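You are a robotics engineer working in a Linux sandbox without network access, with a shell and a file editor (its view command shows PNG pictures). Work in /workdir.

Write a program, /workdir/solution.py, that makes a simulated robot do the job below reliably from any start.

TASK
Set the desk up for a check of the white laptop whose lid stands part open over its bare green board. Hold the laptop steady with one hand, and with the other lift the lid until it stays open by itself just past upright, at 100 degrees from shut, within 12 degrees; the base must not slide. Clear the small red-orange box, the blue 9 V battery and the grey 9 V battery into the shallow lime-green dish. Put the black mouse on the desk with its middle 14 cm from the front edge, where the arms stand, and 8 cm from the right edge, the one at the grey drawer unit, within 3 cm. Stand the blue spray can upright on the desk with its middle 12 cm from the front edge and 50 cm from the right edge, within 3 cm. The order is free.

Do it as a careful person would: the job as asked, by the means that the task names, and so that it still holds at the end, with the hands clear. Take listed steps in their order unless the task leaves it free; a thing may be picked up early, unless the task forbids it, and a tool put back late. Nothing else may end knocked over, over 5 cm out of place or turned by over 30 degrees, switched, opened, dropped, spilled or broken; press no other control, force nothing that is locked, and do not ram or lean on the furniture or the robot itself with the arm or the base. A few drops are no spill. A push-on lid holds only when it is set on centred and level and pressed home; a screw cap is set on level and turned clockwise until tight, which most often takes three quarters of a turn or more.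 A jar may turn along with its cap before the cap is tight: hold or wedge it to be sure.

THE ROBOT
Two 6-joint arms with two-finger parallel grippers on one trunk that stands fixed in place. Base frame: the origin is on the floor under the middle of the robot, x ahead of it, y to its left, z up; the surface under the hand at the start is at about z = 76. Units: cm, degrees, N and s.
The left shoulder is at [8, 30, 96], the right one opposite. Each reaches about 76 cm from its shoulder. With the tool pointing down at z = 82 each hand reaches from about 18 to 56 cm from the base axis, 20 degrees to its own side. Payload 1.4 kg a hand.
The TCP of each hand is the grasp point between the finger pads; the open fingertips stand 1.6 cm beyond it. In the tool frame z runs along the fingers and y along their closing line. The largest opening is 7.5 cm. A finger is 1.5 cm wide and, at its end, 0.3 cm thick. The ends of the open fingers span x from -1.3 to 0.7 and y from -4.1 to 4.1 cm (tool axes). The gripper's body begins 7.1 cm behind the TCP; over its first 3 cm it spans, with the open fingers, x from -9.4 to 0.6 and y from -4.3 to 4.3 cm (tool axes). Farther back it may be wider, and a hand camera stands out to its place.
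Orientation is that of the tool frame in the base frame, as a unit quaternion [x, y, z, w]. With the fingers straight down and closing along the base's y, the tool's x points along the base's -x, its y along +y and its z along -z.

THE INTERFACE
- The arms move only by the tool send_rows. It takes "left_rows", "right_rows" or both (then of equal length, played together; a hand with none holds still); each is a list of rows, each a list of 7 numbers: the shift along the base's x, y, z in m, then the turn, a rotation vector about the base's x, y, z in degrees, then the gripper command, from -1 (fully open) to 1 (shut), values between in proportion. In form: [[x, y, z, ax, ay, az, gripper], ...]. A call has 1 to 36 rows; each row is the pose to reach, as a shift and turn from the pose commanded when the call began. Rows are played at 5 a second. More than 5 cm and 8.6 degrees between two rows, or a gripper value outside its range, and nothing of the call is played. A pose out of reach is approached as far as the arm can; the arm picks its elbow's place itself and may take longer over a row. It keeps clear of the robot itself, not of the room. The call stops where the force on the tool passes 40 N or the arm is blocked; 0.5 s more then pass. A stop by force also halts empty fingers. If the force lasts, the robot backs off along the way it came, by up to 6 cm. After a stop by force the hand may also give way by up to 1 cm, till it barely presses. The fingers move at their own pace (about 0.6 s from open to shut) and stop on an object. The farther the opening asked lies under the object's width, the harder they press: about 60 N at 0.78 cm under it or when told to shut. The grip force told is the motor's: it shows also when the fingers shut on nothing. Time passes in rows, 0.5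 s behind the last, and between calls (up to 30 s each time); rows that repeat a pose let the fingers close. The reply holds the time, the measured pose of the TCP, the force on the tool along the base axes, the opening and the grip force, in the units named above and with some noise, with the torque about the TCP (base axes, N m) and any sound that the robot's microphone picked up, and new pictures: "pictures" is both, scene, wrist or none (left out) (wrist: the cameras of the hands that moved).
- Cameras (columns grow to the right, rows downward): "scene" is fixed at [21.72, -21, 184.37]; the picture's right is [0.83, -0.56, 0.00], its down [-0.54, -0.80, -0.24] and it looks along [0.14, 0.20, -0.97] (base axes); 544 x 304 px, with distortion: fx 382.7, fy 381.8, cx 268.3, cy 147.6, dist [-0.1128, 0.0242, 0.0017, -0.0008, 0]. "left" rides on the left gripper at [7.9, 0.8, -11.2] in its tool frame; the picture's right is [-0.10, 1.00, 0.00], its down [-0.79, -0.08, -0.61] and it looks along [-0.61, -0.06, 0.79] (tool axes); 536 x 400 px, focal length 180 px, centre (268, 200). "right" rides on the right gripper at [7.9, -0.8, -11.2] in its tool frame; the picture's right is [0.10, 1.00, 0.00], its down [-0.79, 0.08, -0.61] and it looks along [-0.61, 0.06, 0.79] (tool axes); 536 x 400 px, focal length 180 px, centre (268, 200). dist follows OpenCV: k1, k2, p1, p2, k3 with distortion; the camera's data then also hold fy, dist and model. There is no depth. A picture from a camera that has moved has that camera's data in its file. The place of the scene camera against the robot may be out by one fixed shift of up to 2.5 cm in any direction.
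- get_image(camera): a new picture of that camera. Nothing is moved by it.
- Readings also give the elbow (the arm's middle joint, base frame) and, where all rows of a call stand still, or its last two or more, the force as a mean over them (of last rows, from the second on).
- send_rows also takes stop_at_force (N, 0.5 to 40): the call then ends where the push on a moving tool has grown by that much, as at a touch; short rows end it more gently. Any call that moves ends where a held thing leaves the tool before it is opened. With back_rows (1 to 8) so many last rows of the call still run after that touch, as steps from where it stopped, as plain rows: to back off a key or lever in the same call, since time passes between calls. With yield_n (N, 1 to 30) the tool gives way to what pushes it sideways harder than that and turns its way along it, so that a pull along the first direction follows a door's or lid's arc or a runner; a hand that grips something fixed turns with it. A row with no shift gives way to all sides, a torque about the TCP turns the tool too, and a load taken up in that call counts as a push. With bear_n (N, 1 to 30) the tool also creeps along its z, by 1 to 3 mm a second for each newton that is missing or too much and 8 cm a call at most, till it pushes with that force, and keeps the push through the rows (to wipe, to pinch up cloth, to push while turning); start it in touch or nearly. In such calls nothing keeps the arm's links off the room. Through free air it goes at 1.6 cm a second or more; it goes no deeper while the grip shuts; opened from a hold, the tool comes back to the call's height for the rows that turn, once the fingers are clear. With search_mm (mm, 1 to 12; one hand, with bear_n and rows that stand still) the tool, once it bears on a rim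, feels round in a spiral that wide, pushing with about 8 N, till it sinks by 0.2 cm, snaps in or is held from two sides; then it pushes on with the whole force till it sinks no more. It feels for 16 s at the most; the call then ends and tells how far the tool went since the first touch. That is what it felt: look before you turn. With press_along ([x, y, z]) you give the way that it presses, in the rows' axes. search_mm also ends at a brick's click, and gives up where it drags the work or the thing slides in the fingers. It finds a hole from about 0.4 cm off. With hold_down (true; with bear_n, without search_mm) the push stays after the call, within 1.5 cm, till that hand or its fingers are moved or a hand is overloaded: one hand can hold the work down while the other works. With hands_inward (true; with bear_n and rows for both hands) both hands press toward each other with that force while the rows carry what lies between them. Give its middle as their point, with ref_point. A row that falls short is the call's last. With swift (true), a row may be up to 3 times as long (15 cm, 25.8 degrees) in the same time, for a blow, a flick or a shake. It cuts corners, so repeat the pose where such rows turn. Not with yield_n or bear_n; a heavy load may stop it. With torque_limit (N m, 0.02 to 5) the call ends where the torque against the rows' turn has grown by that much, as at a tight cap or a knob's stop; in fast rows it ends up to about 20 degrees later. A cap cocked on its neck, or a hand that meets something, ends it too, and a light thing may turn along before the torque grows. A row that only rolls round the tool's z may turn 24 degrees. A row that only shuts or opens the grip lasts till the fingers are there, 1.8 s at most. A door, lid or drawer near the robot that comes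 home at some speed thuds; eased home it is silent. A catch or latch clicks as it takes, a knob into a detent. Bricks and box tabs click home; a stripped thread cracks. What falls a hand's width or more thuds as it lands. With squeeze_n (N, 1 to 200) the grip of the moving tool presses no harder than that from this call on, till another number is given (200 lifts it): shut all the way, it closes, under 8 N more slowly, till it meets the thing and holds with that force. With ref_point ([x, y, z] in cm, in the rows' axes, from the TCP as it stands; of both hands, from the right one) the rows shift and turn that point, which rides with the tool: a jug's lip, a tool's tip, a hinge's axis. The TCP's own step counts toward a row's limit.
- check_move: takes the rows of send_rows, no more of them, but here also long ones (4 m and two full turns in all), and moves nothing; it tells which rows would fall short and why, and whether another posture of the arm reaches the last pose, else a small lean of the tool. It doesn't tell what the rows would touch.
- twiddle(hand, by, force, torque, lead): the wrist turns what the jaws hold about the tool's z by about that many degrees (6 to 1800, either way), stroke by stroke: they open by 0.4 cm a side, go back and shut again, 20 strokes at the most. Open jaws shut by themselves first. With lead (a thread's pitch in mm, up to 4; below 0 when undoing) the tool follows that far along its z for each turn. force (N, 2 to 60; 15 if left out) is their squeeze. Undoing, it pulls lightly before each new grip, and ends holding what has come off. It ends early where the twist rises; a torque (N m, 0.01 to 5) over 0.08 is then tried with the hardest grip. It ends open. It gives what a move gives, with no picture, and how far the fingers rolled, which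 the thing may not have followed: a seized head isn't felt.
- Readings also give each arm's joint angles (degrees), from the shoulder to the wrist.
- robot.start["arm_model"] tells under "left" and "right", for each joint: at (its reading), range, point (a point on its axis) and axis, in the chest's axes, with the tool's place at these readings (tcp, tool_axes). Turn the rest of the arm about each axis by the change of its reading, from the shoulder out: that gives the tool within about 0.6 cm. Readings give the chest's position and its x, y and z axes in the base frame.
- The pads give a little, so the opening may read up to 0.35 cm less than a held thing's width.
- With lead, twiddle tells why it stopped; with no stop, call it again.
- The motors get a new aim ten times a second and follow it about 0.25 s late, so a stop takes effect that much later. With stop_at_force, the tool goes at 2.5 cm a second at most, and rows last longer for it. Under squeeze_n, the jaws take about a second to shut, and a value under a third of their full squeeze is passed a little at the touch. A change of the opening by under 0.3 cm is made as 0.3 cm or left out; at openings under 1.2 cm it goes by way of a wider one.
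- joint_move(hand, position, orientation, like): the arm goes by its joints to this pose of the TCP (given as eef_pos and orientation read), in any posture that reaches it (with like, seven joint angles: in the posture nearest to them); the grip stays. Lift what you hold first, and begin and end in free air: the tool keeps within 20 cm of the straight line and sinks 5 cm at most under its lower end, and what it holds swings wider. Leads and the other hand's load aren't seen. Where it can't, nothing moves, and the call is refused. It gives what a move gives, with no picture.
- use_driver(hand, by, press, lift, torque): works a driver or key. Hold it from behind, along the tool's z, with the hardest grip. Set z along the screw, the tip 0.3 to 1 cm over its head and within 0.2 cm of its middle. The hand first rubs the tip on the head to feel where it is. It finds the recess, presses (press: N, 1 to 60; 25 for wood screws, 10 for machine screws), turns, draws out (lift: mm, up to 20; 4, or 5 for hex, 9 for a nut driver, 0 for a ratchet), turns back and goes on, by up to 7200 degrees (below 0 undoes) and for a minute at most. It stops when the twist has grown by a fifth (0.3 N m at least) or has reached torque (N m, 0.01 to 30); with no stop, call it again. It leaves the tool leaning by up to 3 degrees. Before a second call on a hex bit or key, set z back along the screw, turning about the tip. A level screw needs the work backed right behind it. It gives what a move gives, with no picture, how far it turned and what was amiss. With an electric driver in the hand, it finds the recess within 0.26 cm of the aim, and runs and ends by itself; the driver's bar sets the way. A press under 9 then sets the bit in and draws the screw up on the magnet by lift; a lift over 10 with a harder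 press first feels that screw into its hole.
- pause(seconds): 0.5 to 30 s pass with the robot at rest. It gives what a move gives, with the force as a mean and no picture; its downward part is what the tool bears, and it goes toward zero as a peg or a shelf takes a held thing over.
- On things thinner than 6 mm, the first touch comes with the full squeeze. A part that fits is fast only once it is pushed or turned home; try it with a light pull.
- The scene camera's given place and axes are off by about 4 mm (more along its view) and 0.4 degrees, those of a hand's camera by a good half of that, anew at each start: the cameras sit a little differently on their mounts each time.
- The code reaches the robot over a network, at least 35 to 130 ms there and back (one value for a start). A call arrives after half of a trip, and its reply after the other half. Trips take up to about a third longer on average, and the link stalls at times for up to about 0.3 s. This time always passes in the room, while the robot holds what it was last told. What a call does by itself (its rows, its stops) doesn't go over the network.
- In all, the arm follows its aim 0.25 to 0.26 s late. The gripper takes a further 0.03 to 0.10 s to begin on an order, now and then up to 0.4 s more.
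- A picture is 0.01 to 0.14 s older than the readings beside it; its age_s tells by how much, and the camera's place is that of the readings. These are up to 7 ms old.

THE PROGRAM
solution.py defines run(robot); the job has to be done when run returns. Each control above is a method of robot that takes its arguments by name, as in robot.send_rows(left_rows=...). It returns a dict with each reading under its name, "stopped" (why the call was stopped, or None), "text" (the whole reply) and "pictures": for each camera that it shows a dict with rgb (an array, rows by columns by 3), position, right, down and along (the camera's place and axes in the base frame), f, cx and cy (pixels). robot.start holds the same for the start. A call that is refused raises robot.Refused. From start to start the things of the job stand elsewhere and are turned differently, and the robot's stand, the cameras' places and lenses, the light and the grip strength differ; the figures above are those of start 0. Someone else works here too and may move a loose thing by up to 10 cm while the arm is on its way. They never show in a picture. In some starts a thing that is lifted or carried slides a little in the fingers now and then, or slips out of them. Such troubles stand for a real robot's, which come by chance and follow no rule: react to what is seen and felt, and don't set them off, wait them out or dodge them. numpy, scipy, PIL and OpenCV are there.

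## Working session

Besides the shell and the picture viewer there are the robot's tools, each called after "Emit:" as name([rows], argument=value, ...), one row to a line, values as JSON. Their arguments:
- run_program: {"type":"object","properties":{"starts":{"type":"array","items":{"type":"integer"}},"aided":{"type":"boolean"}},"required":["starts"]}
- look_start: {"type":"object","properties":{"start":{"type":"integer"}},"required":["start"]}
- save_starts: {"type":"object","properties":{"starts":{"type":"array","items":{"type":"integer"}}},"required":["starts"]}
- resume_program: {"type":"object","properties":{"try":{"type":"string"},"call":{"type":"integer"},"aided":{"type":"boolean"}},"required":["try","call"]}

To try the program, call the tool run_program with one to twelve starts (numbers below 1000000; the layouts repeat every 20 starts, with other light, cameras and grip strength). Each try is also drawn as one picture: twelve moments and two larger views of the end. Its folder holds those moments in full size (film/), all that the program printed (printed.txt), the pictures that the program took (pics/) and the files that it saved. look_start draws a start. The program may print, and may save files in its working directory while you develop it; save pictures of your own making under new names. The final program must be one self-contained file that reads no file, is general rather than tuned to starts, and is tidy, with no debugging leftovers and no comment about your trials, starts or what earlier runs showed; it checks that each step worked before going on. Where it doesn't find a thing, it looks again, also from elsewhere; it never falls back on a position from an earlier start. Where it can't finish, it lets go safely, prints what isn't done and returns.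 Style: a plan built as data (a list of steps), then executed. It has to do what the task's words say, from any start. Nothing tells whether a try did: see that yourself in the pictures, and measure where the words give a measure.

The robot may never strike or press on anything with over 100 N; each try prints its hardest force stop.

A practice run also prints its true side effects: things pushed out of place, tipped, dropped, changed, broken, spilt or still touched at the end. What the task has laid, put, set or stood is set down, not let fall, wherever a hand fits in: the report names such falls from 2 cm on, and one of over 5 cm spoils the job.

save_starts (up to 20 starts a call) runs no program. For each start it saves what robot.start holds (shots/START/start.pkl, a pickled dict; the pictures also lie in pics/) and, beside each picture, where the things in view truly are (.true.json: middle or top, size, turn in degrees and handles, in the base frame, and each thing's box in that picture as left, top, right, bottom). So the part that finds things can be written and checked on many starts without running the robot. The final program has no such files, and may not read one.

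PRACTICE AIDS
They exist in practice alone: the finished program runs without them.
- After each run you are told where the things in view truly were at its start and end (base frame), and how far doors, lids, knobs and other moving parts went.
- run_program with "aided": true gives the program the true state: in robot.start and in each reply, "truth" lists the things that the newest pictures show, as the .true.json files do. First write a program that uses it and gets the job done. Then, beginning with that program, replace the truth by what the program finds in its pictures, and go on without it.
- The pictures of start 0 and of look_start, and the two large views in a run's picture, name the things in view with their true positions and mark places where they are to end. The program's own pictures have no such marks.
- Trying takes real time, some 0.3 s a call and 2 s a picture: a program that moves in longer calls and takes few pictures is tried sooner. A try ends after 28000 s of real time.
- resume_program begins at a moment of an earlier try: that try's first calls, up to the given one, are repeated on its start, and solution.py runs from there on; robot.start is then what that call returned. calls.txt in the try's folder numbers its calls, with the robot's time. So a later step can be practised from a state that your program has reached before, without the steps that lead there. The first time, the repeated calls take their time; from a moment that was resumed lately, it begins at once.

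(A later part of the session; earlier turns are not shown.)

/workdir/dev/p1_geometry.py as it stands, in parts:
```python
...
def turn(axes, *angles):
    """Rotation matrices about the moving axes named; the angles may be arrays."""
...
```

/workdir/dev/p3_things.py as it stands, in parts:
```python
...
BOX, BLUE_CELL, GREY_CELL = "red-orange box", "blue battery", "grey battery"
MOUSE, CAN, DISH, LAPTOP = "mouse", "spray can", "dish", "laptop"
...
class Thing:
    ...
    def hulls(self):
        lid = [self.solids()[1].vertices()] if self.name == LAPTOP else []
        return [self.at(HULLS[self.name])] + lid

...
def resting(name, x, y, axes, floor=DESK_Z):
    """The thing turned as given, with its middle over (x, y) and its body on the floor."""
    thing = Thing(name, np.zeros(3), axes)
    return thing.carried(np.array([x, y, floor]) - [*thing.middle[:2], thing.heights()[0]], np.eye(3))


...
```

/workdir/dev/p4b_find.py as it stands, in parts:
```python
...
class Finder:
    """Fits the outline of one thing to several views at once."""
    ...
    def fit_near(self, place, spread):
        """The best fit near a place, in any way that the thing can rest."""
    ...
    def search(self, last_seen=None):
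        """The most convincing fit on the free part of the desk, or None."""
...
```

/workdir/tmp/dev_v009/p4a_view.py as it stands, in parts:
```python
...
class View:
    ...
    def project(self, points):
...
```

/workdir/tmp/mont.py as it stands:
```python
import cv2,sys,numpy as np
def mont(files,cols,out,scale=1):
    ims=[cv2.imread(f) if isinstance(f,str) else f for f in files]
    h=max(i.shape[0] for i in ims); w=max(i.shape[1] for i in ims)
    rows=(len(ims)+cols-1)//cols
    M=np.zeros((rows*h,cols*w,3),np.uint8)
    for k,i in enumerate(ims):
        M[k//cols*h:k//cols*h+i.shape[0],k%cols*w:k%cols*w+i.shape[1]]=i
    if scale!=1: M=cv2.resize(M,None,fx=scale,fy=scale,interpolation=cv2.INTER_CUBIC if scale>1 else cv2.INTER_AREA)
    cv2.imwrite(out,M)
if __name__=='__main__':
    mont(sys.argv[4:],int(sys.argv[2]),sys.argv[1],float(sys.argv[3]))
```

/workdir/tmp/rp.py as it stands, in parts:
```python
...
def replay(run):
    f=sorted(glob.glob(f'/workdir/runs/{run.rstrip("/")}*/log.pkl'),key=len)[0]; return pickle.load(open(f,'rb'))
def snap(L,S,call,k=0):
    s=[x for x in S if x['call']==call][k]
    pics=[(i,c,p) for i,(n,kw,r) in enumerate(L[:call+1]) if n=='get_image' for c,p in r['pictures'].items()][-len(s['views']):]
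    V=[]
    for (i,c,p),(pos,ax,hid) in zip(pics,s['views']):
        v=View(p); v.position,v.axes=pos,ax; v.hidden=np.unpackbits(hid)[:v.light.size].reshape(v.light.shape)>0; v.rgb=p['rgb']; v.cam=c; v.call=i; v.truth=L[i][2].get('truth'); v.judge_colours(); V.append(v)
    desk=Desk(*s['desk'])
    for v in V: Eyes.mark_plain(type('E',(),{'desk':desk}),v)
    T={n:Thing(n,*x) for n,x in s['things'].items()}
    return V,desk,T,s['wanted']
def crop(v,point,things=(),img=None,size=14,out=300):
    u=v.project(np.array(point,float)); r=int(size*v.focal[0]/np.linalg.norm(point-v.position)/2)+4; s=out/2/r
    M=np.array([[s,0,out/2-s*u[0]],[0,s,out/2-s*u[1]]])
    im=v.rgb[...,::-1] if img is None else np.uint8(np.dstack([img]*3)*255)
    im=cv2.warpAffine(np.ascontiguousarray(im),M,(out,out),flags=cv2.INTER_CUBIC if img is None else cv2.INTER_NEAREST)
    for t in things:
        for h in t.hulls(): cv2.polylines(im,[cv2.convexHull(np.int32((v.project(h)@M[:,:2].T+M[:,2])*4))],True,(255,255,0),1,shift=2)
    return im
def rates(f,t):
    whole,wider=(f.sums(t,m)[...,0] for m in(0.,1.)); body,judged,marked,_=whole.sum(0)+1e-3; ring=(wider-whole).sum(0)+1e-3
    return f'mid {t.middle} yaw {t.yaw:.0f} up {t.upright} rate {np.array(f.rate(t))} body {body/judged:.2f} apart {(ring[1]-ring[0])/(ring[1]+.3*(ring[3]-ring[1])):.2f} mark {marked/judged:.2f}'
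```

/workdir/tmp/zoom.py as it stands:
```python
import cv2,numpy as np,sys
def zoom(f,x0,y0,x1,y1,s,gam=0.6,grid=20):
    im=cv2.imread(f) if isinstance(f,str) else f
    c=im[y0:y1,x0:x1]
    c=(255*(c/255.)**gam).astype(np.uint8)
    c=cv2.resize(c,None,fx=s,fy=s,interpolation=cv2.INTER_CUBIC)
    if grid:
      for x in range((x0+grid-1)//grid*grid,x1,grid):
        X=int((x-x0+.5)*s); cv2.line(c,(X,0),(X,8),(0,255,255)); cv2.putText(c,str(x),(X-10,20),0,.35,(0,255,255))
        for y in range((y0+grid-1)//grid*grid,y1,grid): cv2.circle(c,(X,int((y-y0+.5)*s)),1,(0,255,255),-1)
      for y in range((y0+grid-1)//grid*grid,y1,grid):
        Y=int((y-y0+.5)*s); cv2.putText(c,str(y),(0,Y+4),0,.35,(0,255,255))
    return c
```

View /workdir/runs/018_start9/film.png

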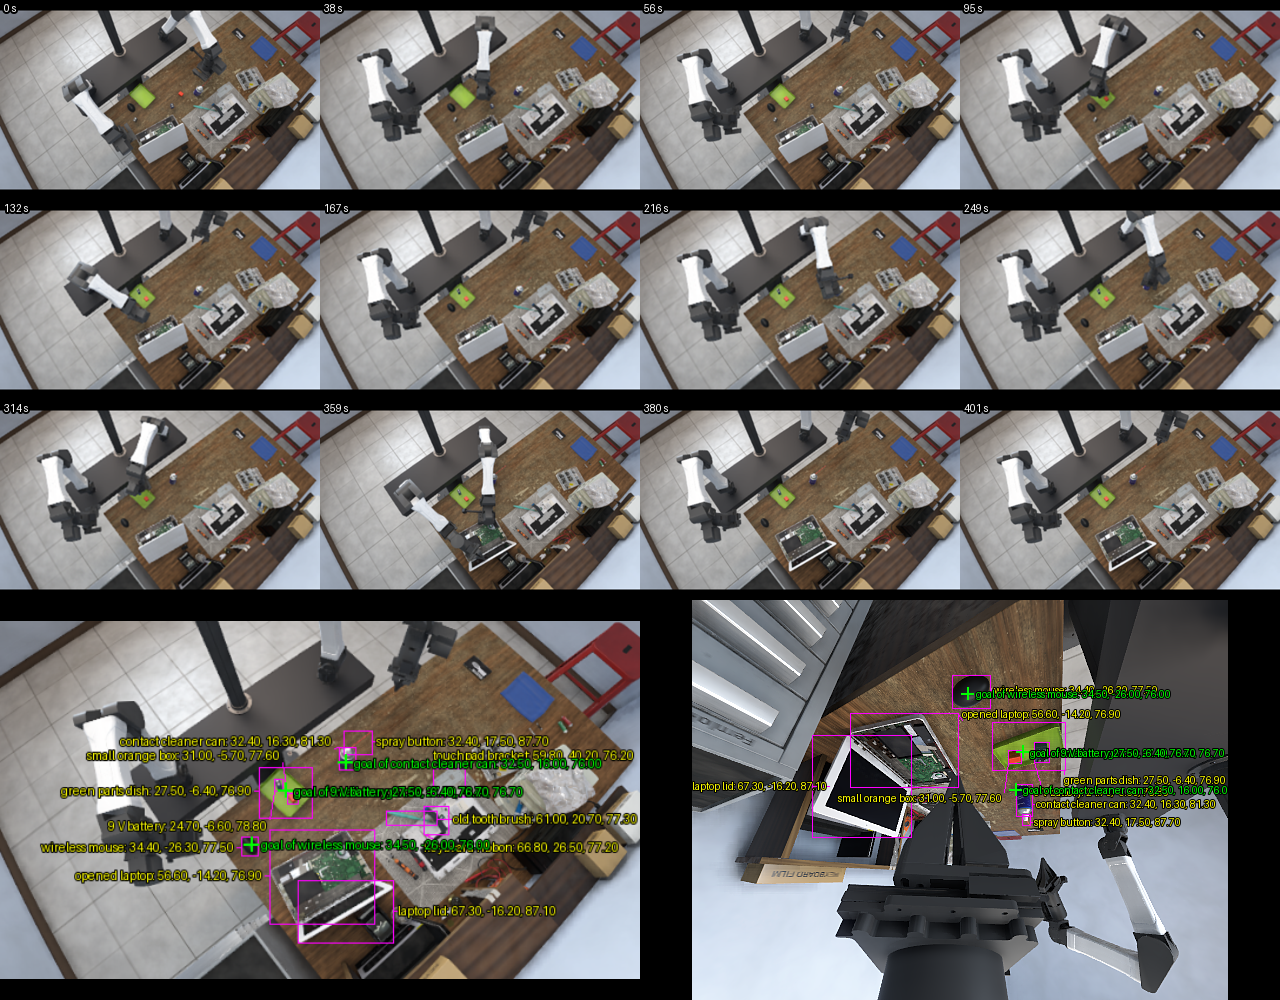

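```bash
cd /workdir/tmp; cat > m15.py <<'EOF'
from rp import *
L,S=replay('018_start9'); ims=[]
for c in (19,87,89,91,93,95):
    V,desk,T,w=snap(L,S,c); v=V[0]; k=T[DISH]
    f=Finder(DISH,V,desk,[t for t in T.values() if t.name!=DISH]); t=f.fit_near(k.middle,1.2); print(c,rates(f,t),'| known',rates(f,k))
    tr=resting(DISH,27.8,-6.7,turn('Z',6.5)); print('   true',rates(f,tr))
    for im in (v.rgb[...,::-1].copy(),np.uint8(np.dstack([v.hidden*.5,v.colours['lime'],v.plain*.3])*255)):
        im=np.ascontiguousarray(im)
        for th,col in ((t,(255,255,0)),(tr,(0,0,255))): cv2.polylines(im,[cv2.convexHull(np.int32(v.project(th.hulls()[0])))],True,col,1)
        ims.append(im)
mont(ims,4,'a.png',0.85)
EOF
python3 m15.py
```

```text
19 mid [28.72 -7.58 76.  ] yaw 16 up True rate [0.46 1.  ] body 0.98 apart 0.81 mark 0.98 | known mid [27.77 -6.73 76.  ] yaw 6 up True rate [0.34 1.  ] body 0.97 apart 0.78 mark 0.97
   true mid [27.8 -6.7 76. ] yaw 6 up True rate [0.34 1.  ] body 0.96 apart 0.79 mark 0.96
87 mid [27.77 -6.53 76.  ] yaw 6 up True rate [0.71 1.  ] body 0.98 apart 0.71 mark 0.98 | known mid [27.82 -6.53 76.  ] yaw 6 up True rate [0.71 1.  ] body 0.98 apart 0.71 mark 0.98
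   true mid [27.8 -6.7 76. ] yaw 6 up True rate [0.72 1.  ] body 0.96 apart 0.72 mark 0.96
89 mid [23.72 -7.28 76.  ] yaw 9 up True rate [0.47 0.99] body 0.96 apart 0.59 mark 0.96 | known mid [27.77 -6.53 76.  ] yaw 6 up True rate [0.67 0.87] body 0.84 apart 0.74 mark 0.84
   true mid [27.8 -6.7 76. ] yaw 6 up True rate [0.67 0.84] body 0.82 apart 0.75 mark 0.82
91 mid [25.42 -6.78 76.  ] yaw 6 up True rate [0.51 0.99] body 0.91 apart 0.66 mark 0.91 | known mid [25.72 -6.83 76.  ] yaw 7 up True rate [0.53 0.96] body 0.90 apart 0.67 mark 0.90
   true mid [27.8 -6.7 76. ] yaw 6 up True rate [0.66 0.86] body 0.83 apart 0.77 mark 0.83
93 mid [26.12 -6.93 76.  ] yaw 7 up True rate [0.43 0.8 ] body 0.80 apart 0.66 mark 0.80 | known mid [24.47 -6.98 76.  ] yaw 6 up True rate [0.35 0.65] body 0.78 apart 0.50 mark 0.78
   true mid [27.8 -6.7 76. ] yaw 6 up True rate [0.51 0.79] body 0.79 apart 0.78 mark 0.79
95 mid [20.07 -4.48 76.  ] yaw 74 up True rate [0.15 0.54] body 0.83 apart 0.38 mark 0.83 | known mid [23.32 -7.28 76.  ] yaw 9 up True rate [0.28 0.26] body 0.59 apart 0.47 mark 0.59
   true mid [27.8 -6.7 76. ] yaw 6 up True rate [0.44 0.44] body 0.64 apart 0.75 mark 0.64
```

View /workdir/tmp/a.png

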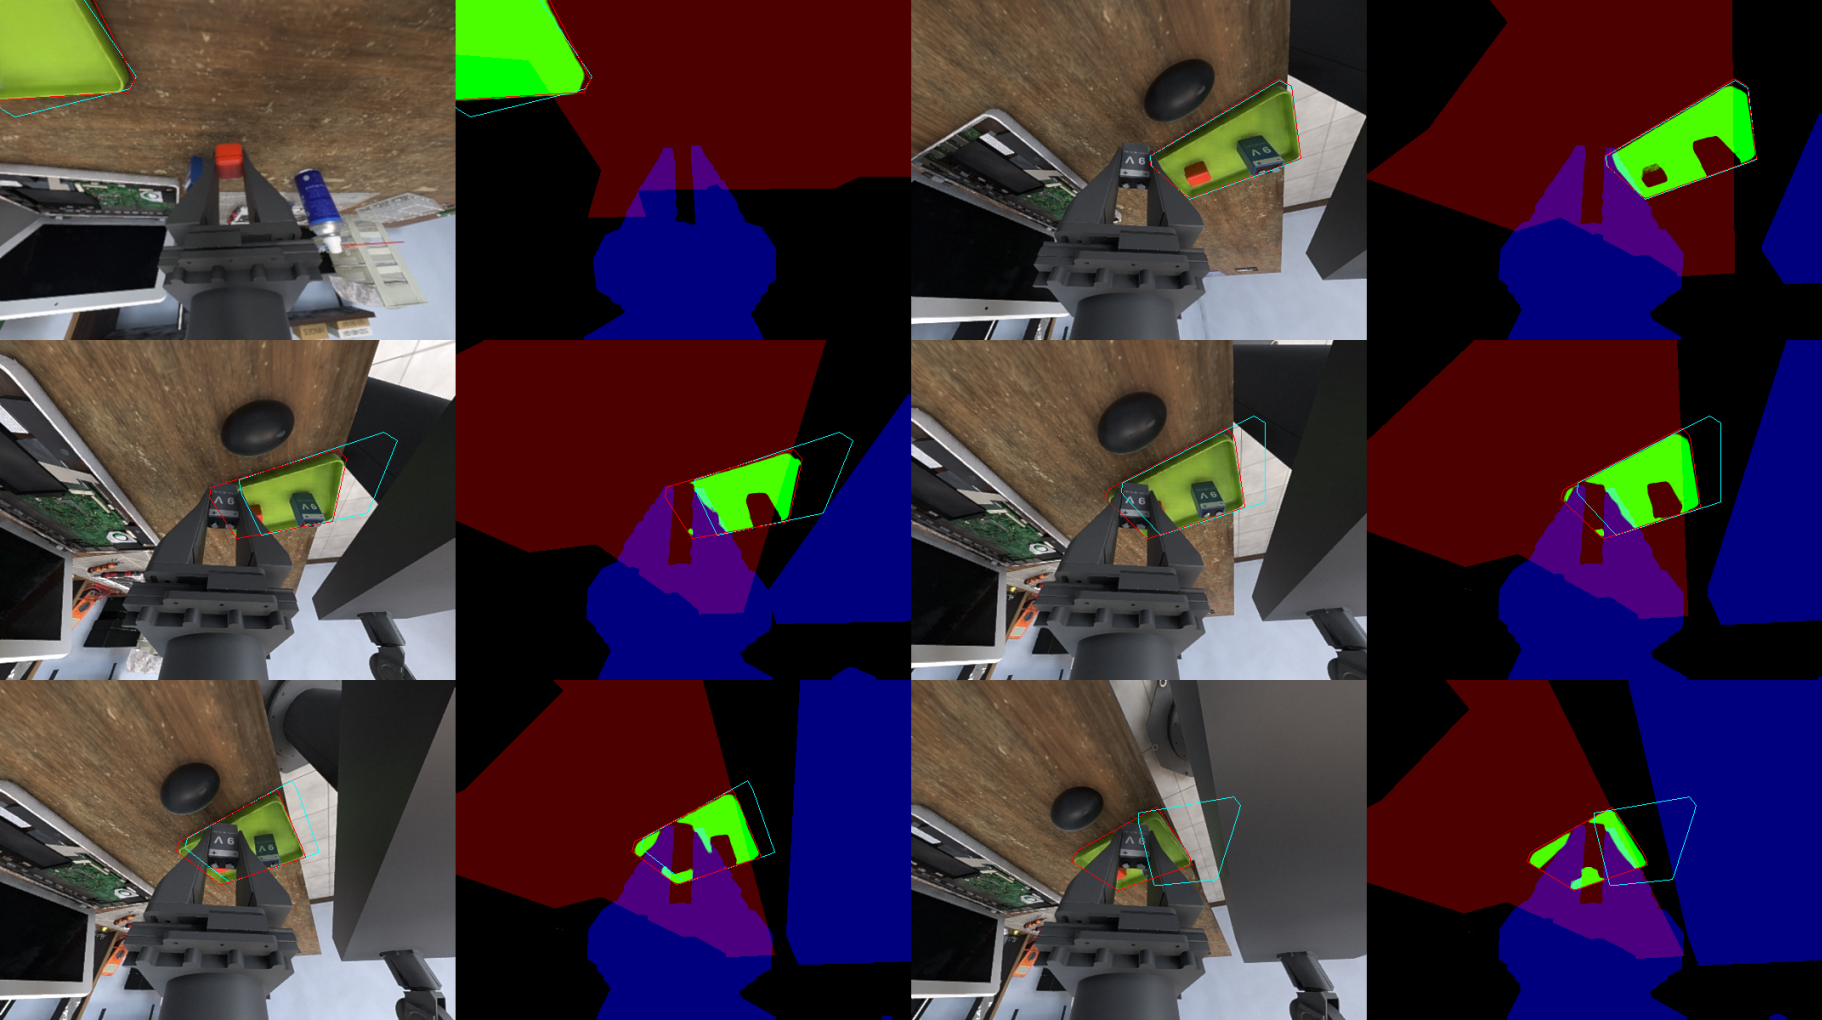

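```bash
cd /workdir/tmp; cat > m16.py <<'EOF'
from rp import *
L,S=replay('018_start9'); ims=[]
for c,n in ((141,CAN),(142,CAN),(142,BLUE_CELL),(181,GREY_CELL),(184,BLUE_CELL)):
    V,desk,T,w=snap(L,S,c); k=T[n]
    f=Finder(n,V,desk,[t for t in T.values() if t.name!=n]); t=f.fit_near(k.middle,1.2); print(c,n,rates(f,t),'\n   | known',rates(f,k))
    s=f.search(k.middle)
    if s: print('   search',rates(f,s))
    for th in [t]+[s]*(s is not None and c>150):
      for v in V:
        ims.append(crop(v,th.middle,[th],size=22 if n==CAN else 12,out=220)); ims.append(crop(v,th.middle,[th],img=np.maximum(v.colours['cool']*(0.6+.4*v.plain),0.3*v.hidden),size=22 if n==CAN else 12,out=220))
mont(ims,8,'a.png')
EOF
python3 m16.py; cd ..; cut -c1-300 runs/018_start11/debug.txt | grep -v "load \|align" | sed -n 25,75p
```

```text
141 spray can mid [49.75 22.96 80.5 ] yaw 0 up True rate [1. 0.] body 0.97 apart 0.74 mark 0.00 
   | known mid [49.5  23.11 80.5 ] yaw 93 up True rate [1. 0.] body 0.96 apart 0.75 mark 0.00
142 spray can mid [49.7  23.01 80.5 ] yaw 0 up True rate [1. 0.] body 0.97 apart 0.70 mark 0.00 
   | known mid [49.5  23.11 80.5 ] yaw 93 up True rate [1. 0.] body 0.96 apart 0.70 mark 0.00
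142 blue battery mid [24.09 -6.94 78.8 ] yaw -54 up True rate [0.95 0.  ] body 0.86 apart 0.41 mark 0.02 
   | known mid [24.34 -7.04 78.8 ] yaw 15 up True rate [0.96 0.  ] body 0.84 apart 0.38 mark 0.02
181 grey battery mid [18.86 -9.05 76.9 ] yaw -4 up False rate [0.   0.84] body 1.00 apart 0.50 mark 1.00 
   | known mid [19.61 -9.2  78.8 ] yaw -95 up True rate [0.45 0.  ] body 0.00 apart 0.56 mark 0.00
   search mid [46.76  8.04 78.4 ] yaw -56 up True rate [0.97 0.75] body 0.77 apart 0.65 mark 0.71
184 blue battery mid [24.19 -6.99 78.8 ] yaw 12 up True rate [0.95 0.  ] body 0.86 apart 0.82 mark 0.02 
   | known mid [24.39 -6.99 78.8 ] yaw 20 up True rate [0.97 0.  ] body 0.82 apart 0.84 mark 0.02
   search mid [56.51 16.4  78.4 ] yaw 26 up True rate [0.63 0.51] body 1.00 apart 0.31 mark 1.00
[ 45 t= 79.9] look 1  | blue 35.9,12.0 -85 (e 0.1,-0.1 -2)  0.2s
[ 45 t= 79.9]   grip right [35.9 11.6 78.7 95.  10.   0. ] open 5.2 merit 6.3 1.0s
[ 47 t= 84.1]   lower right [35.9 11.6 78.7 95.  10.   0. ] from [0.03 0.09] miss [-0.01  0.2  -0.15 -0.13 -0.12 -0.1 ] calls 1 F [-0.1 -0.1  1.9]
[ 48 t= 86.9]   jaws right 0 -> 1.68
[ 53 t= 90.0]   route right [36. 11. 82. 95.  9.  1.] [31.  6. 82. 83.  9.  0.] [33. -4. 82. 80.  9.  0.] 0.1s
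[ 55 t= 92.2] look 1  | dish 34.4,0.3 75 (e 0.1,0.1 -1)  0.1s
[ 57 t= 94.1] look 1  | dish 34.4,0.1 75 (e 0.1,-0.1 -1)  0.1s
[ 59 t= 95.9] look 1  | dish 34.4,0.1 76 (e 0.1,-0.1 0)  0.1s
[ 61 t= 97.8] look 1  | dish 34.5,0.2 76 (e 0.2,0.0 0)  0.1s
[ 63 t= 99.5] look 1  | dish 34.4,0.3 78 (e 0.1,0.1 2)  0.1s
[ 65 t=103.2]   lower right [33.5 -4.  78.1 79.8  9.4  0.3] from [-0.03  0.11] miss [ 0.13  0.22  0.3   0.01  0.79 -0.45] calls 1 F [3.2 2.9 1. ]
[ 66 t=105.0]   jaws right 5.1 -> 5.08
[ 72 t=112.2] look 3  | lapt 56.7,-9.2 -10 lid 55 (e 0.0,0.1 0) | dish 34.4,0.1 76 (e 0.1,-0.1 0) | spra 48.3,26.2 -171 (e -0.2,0.1 20) | mous 23.4,-19.8 40 (e 0.0,-0.3 5) | grey 35.7,-11.4 45 (e 0.1,-0.1 2) | red- 35.5,4.2 -15 (e 0.1,0.0 0) | blue 33.8,-3.1 75 (e 0.1,-0.1 -4)  1.0s
[ 72 t=112.2]   grip right [ 35.5 -11.6  79.9  45.    0.    0. ] open 5.2 merit 4.6 4.2s
Step: put the grey battery into the dish
[ 72 t=112.2]   grip right [ 35.5 -11.6  79.9  45.    0.    0. ] open 5.2 merit 4.6 6.7s
[ 74 t=121.2] look 1  | grey 35.7,-11.5 40 (e 0.1,-0.2 -3)  0.1s
[ 74 t=121.2]   grip right [ 35.5 -11.7  78.7  40.    0.    0. ] open 5.2 merit 4.7 0.8s
[ 76 t=124.0] look 1  | grey 35.6,-11.5 45 (e 0.0,-0.2 2)  0.2s
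[ 76 t=124.0]   grip right [ 35.4 -11.7  79.9  45.    0.    0. ] open 5.2 merit 5.8 1.2s
[ 78 t=127.9]   lower right [ 35.4 -11.7  79.9  45.    0.    0. ] from [-0.05 -0.06] miss [-0.05  0.02 -0.07  0.27 -0.2  -0.18] calls 1 F [-0.5  0.1  2.4]
[ 79 t=130.7]   jaws right 0 -> 1.68
[ 82 t=132.6]   route right [ 35. -12.  83.  45.  -1.   0.] [31. -7. 83. 30. -1. -0.] [30. -4. 83. 30. -0. -0.] 0.2s
[ 84 t=135.0] look 1  | dish 34.2,0.3 76 (e -0.1,0.1 0)  0.1s
[ 86 t=136.9] look 1  | dish 34.2,0.3 76 (e -0.1,0.1 0)  0.1s
[ 88 t=138.7] look 1  | dish 34.3,0.1 76 (e -0.0,-0.1 0)  0.0s
[ 90 t=142.2]   lower right [30.2 -4.1 79.8 30.3 -0.3 -0.2] from [0.01 0.16] miss [ 0.02 -0.05  1.17 -0.34 -0.13 -0.12] calls 1 F [-0.2  1.   6.5]
[ 93 t=144.8]   route right [30. -4. 83. 30. -0. -1.] [29.  2. 83. -8. -1. -0.] [ 32.   6.  83. -15.  -0.  -0.] 0.1s
[ 95 t=147.2] look 1  | dish 34.3,0.0 76 (e 0.0,-0.2 0)  0.1s
[ 97 t=149.1] look 1  | dish 34.5,0.1 78 (e 0.2,-0.1 2)  0.1s
[ 99 t=150.8] look 1  | dish 34.5,0.1 78 (e 0.2,-0.1 2)  0.2s
[101 t=152.6] look 1  | dish 34.4,0.0 76 (e 0.1,-0.2 0)  0.2s
[101 t=152.6]   route right [ 33.   6.  83. -15.   0.  -0.] [ 31.   4.  83. -46.  -1.  -0.] [ 32.   1.  83. -53.  -1.  -0.] [ 37.   1.  83. -49.   4.  -0.] [ 36.  -5.  83. -60.  -0.  -0.] 2.3s
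[103 t=155.8] look 1  | dish 34.4,0.2 76 (e 0.1,0.0 0)  0.1s
[105 t=157.9] look 1  | dish 34.4,0.3 76 (e 0.1,0.1 0)  0.1s
[107 t=159.8] look 1  | dish 34.3,0.3 76 (e -0.0,0.1 0)  0.1s
[109 t=161.7] look 1  | dish 34.3,0.3 76 (e 0.0,0.1 0)  0.1s
[111 t=163.3] look 1  | dish 34.3,0.3 76 (e 0.0,0.1 0)  0.1s
[113 t=165.0] look 1  | dish 34.3,0.2 76 (e 0.0,0.0 0)  0.1s
[113 t=165.0]   route right [ 36.  -5.  83. -60.  -0.   0.] [ 37.  -2.  83. -54.  -1.   0.] [ 35.   3.  84. -46.  -4.   0.] [ 33.   6.  84. -45.  -0.  -0.] [ 33.   6.  83. -45.  -0.  -0.] 1.5s
[115 t=168.1] look 1  | dish 34.3,0.3 76 (e 0.0,0.1 0)  0.2s
[117 t=170.0] look 1  | dish 34.3,0.3 76 (e -0.0,0.1 0)  0.1s
[119 t=171.7] look 1  | dish 34.4,0.3 76 (e 0.1,0.1 0)  0.1s
[121 t=173.4] look 1  | dish 34.4,0.2 76 (e 0.1,0.0 0)  0.1s
[121 t=173.4]   route right [ 33.   6.  83. -45.  -0.   0.] [ 31.   4.  83. -57.  -1.  -0.] [ 34.   1.  83. -53.  -6.  -0.] [ 36.   0.  83. -56.   1.  -0.] [ 37.  -2.  83. -57.   2.   0.] [ 36.  -5.  83. -60.  -0.  -0.] 1.1s
[123 t=176.2] look 1  | dish 34.4,0.3 76 (e 0.1,0.1 0)  0.1s
[125 t=178.1] look 1  | dish 34.4,0.2 75 (e 0.1,-0.0 -1)  0.1s
[127 t=180.0] look 1  | dish 34.3,0.3 76 (e 0.0,0.1 0)  0.1s
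[129 t=181.7] look 1  | dish 34.3,0.3 76 (e 0.0,0.1 0)  0.1s
[131 t=183.4] look 1  | dish 34.3,0.2 76 (e 0.0,0.0 0)  0.0s
[131 t=183.4]   route right [ 36.  -5.  83. -60.  -0.   0.] [ 37.  -2.  83. -54.  -1.  -0.] [ 35.   3.  84. -46.  -4.  -0.] [ 33.   6.  84. -45.  -0.  -0.] [ 33.   6.  83. -45.  -0.  -0.] 0.8s
```

View /workdir/tmp/a.png

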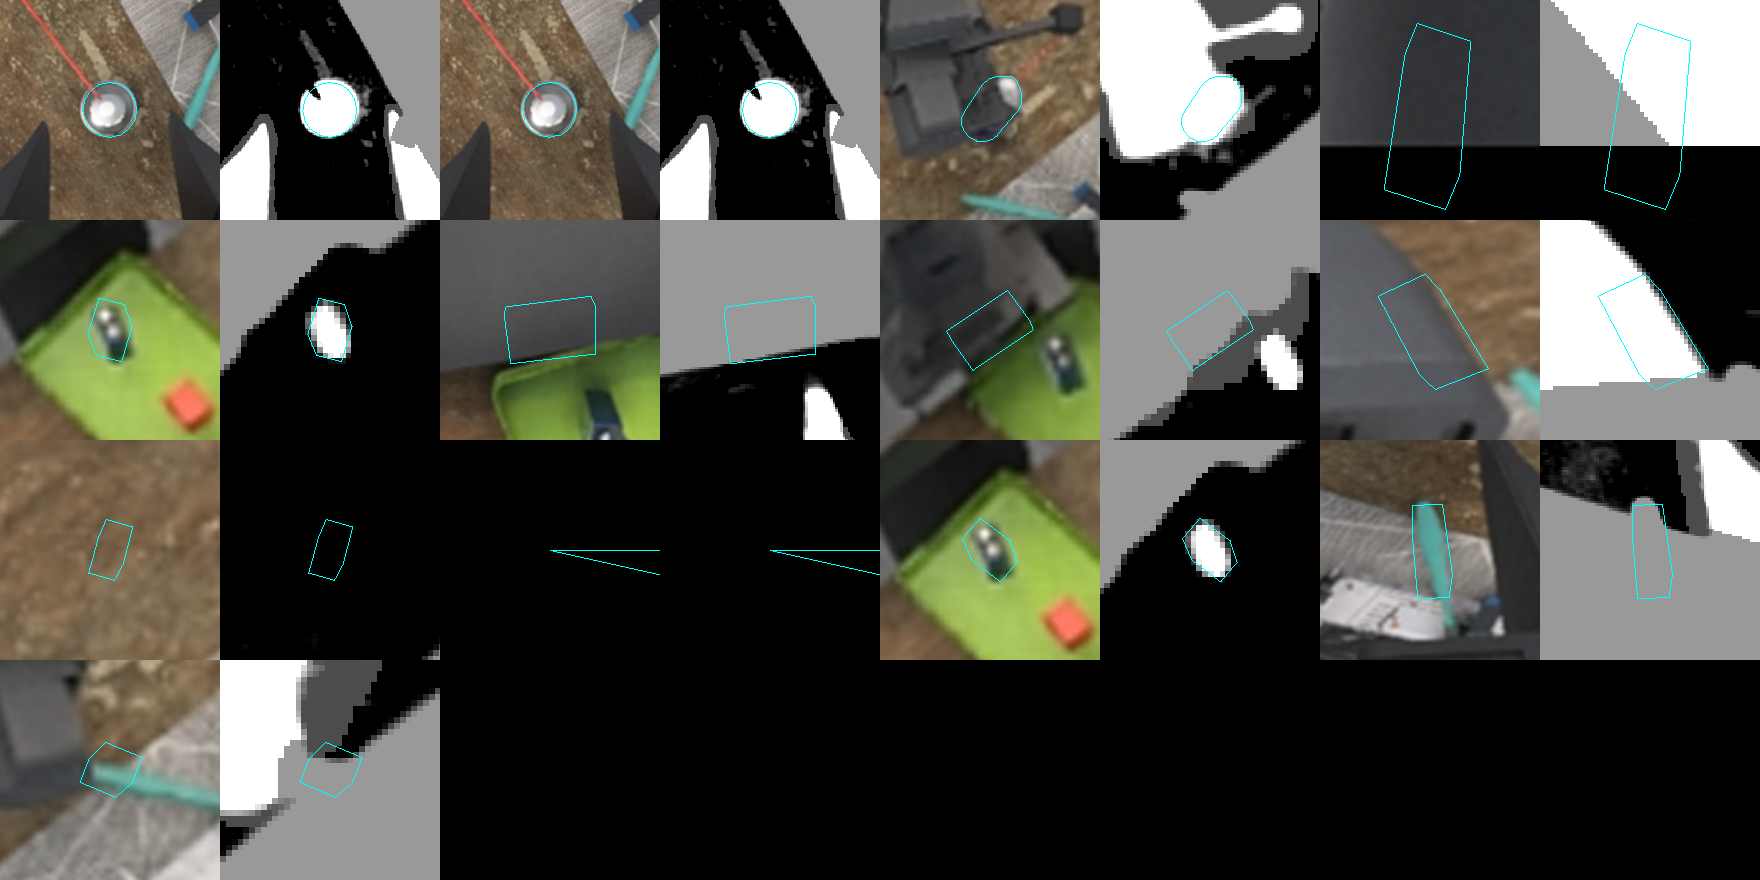

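```bash
cd /workdir; cut -c1-200 runs/018_start11/debug.txt | sed -n '/^\[ 48/,/^\[ 66/p;/^\[ 79/,/^\[ 93/p;/^\[131/,/^\[150/p' | grep -v "look 1"; cd tmp; cat > m17.py <<'EOF'
from rp import *
L,S=replay('018_start11'); ims=[]
for c in (63,88,92,131,141):
    n,kw,r=L[c]
    if n!='get_image': print(c,n); continue
    ims.append(list(r['pictures'].values())[0]['rgb'][...,::-1])
last=[i for i,(n,kw,r) in enumerate(L) if n=='get_image'][-2:]
V,desk,T,w=snap(L,S,last[-1])
for v in V: ims.append(crop(v,T[DISH].middle,[],size=22,out=400))
mont(ims,4,'a.png',0.85)
EOF
python3 m17.py
```

```text
[ 48 t= 86.9]   jaws right 0 -> 1.68
[ 49 t= 86.9]   load blue shift [-0.  0.  0.] model-true [-0.  -0.2  0.1] bottom 0.1 w 1.68
[ 51 t= 88.7]   load blue shift [0. 0. 0.] model-true [-0.  -0.2  0. ] bottom 3.0 w 1.68
[ 53 t= 90.0]   load blue shift [0. 0. 0.] model-true [ 0.  -0.2  0. ] bottom 4.0 w 1.68
[ 53 t= 90.0]   route right [36. 11. 82. 95.  9.  1.] [31.  6. 82. 83.  9.  0.] [33. -4. 82. 80.  9.  0.] 0.1s
[ 55 t= 92.2]   load blue shift [0. 0. 0.] model-true [-0.  -0.2  0. ] bottom 4.0 w 1.68
[ 57 t= 94.1]   load blue shift [-0.  -0.  -0.1] model-true [-0.  -0.2  0. ] bottom 4.0 w 1.68
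[ 59 t= 95.9]   load blue shift [-0.  -0.  -0.1] model-true [-0.1 -0.2 -0.1] bottom 4.1 w 1.68
[ 61 t= 97.8]   load blue shift [-0.  -0.  -0.1] model-true [ 0.1 -0.2 -0. ] bottom 4.0 w 1.68
[ 63 t= 99.5]   load blue shift [-0.  -0.  -0.1] model-true [ 0.1 -0.3 -0. ] bottom 4.0 w 1.68
[ 65 t=103.2]   lower right [33.5 -4.  78.1 79.8  9.4  0.3] from [-0.03  0.11] miss [ 0.13  0.22  0.3   0.01  0.79 -0.45] calls 1 F [3.2 2.9 1. ]
[ 66 t=105.0]   jaws right 5.1 -> 5.08
[ 79 t=130.7]   jaws right 0 -> 1.68
[ 80 t=130.7]   load grey shift [ 0.  0. -0.] model-true [ 0.  -0.2 -0. ] bottom -0.0 w 1.68
[ 82 t=132.6]   load grey shift [-0.  -0.  -0.2] model-true [ 0.  -0.2 -0. ] bottom 3.4 w 1.68
[ 82 t=132.6]   route right [ 35. -12.  83.  45.  -1.   0.] [31. -7. 83. 30. -1. -0.] [30. -4. 83. 30. -0. -0.] 0.2s
[ 84 t=135.0]   load grey shift [0. 0. 0.] model-true [ 0.  -0.2 -0.1] bottom 3.6 w 1.68
[ 86 t=136.9]   load grey shift [0. 0. 0.] model-true [-0.  -0.1  0. ] bottom 3.6 w 1.68
[ 88 t=138.7]   load grey shift [-0.  -0.  -0.3] model-true [-0.  -0.1 -0. ] bottom 3.9 w 1.68
[ 90 t=142.2]   lower right [30.2 -4.1 79.8 30.3 -0.3 -0.2] from [0.01 0.16] miss [ 0.02 -0.05  1.17 -0.34 -0.13 -0.12] calls 1 F [-0.2  1.   6.5]
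[ 93 t=144.8]   load grey shift [0. 0. 0.] model-true [-0.  -0.2 -0.1] bottom 3.7 w 1.68
[131 t=183.4]   load grey shift [0. 0. 0.] model-true [0.1 0.  0. ] bottom 3.8 w 1.68
[131 t=183.4]   route right [ 36.  -5.  83. -60.  -0.   0.] [ 37.  -2.  83. -54.  -1.  -0.] [ 35.   3.  84. -46.  -4.  -0.] [ 33.   6.  84. -45.  -0.  -0.] [ 33.   6.  83. -45.  -0.  -0.] 0.8s
[133 t=186.3]   load grey shift [-0.  -0.  -0.2] model-true [ 0.1  0.  -0. ] bottom 4.3 w 1.68
[135 t=188.2]   load grey shift [-0.  -0.  -0.3] model-true [0.1 0.1 0. ] bottom 4.1 w 1.68
[137 t=189.9]   load grey shift [0. 0. 0.] model-true [-0.   0.  -0.1] bottom 4.3 w 1.68
[139 t=191.6]   load grey shift [0. 0. 0.] model-true [ 0.1  0.  -0.1] bottom 3.7 w 1.68
[141 t=195.0]   lower right [ 32.6   5.9  79.8 -44.7  -0.3  -0.2] from [-0.11 -0.11] miss [-0.01  0.27  2.28 -0.02 -0.35  0.5 ] calls 1 F [ 2.7  1.4 11.9]
[142 t=196.8]   jaws right 5.1 -> 5.08
[148 t=206.6]   align [ 1.44  1.75  0.23  0.82 -0.86  0.17]
[148 t=206.6] look 3  | lapt 56.7,-9.2 -10 lid 55 (e 0.0,0.1 0) | dish 34.5,0.1 76 (e 0.2,-0.1 0) | spra 48.3,26.3 -171 (e -0.2,0.2 20) | mous 23.4,-19.8 40 (e -0.0,-0.3 5) | red- 36.1,4.3 -15 (e 0.0,
[148 t=206.6]   grip right [ 23.2 -19.6  77.9 -50.    0.    0. ] open 7.5 merit 4.7 1.1s
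Step: stand the mouse 14 cm from the front and 8 cm from the right
[148 t=206.6]   grip right [ 23.2 -19.6  77.9 -50.    0.    0. ] open 7.5 merit 4.7 1.6s
[150 t=216.4]   align [ 0.21 -1.06  0.19 -0.33 -0.28  0.05]
92 send_rows
141 send_rows
```

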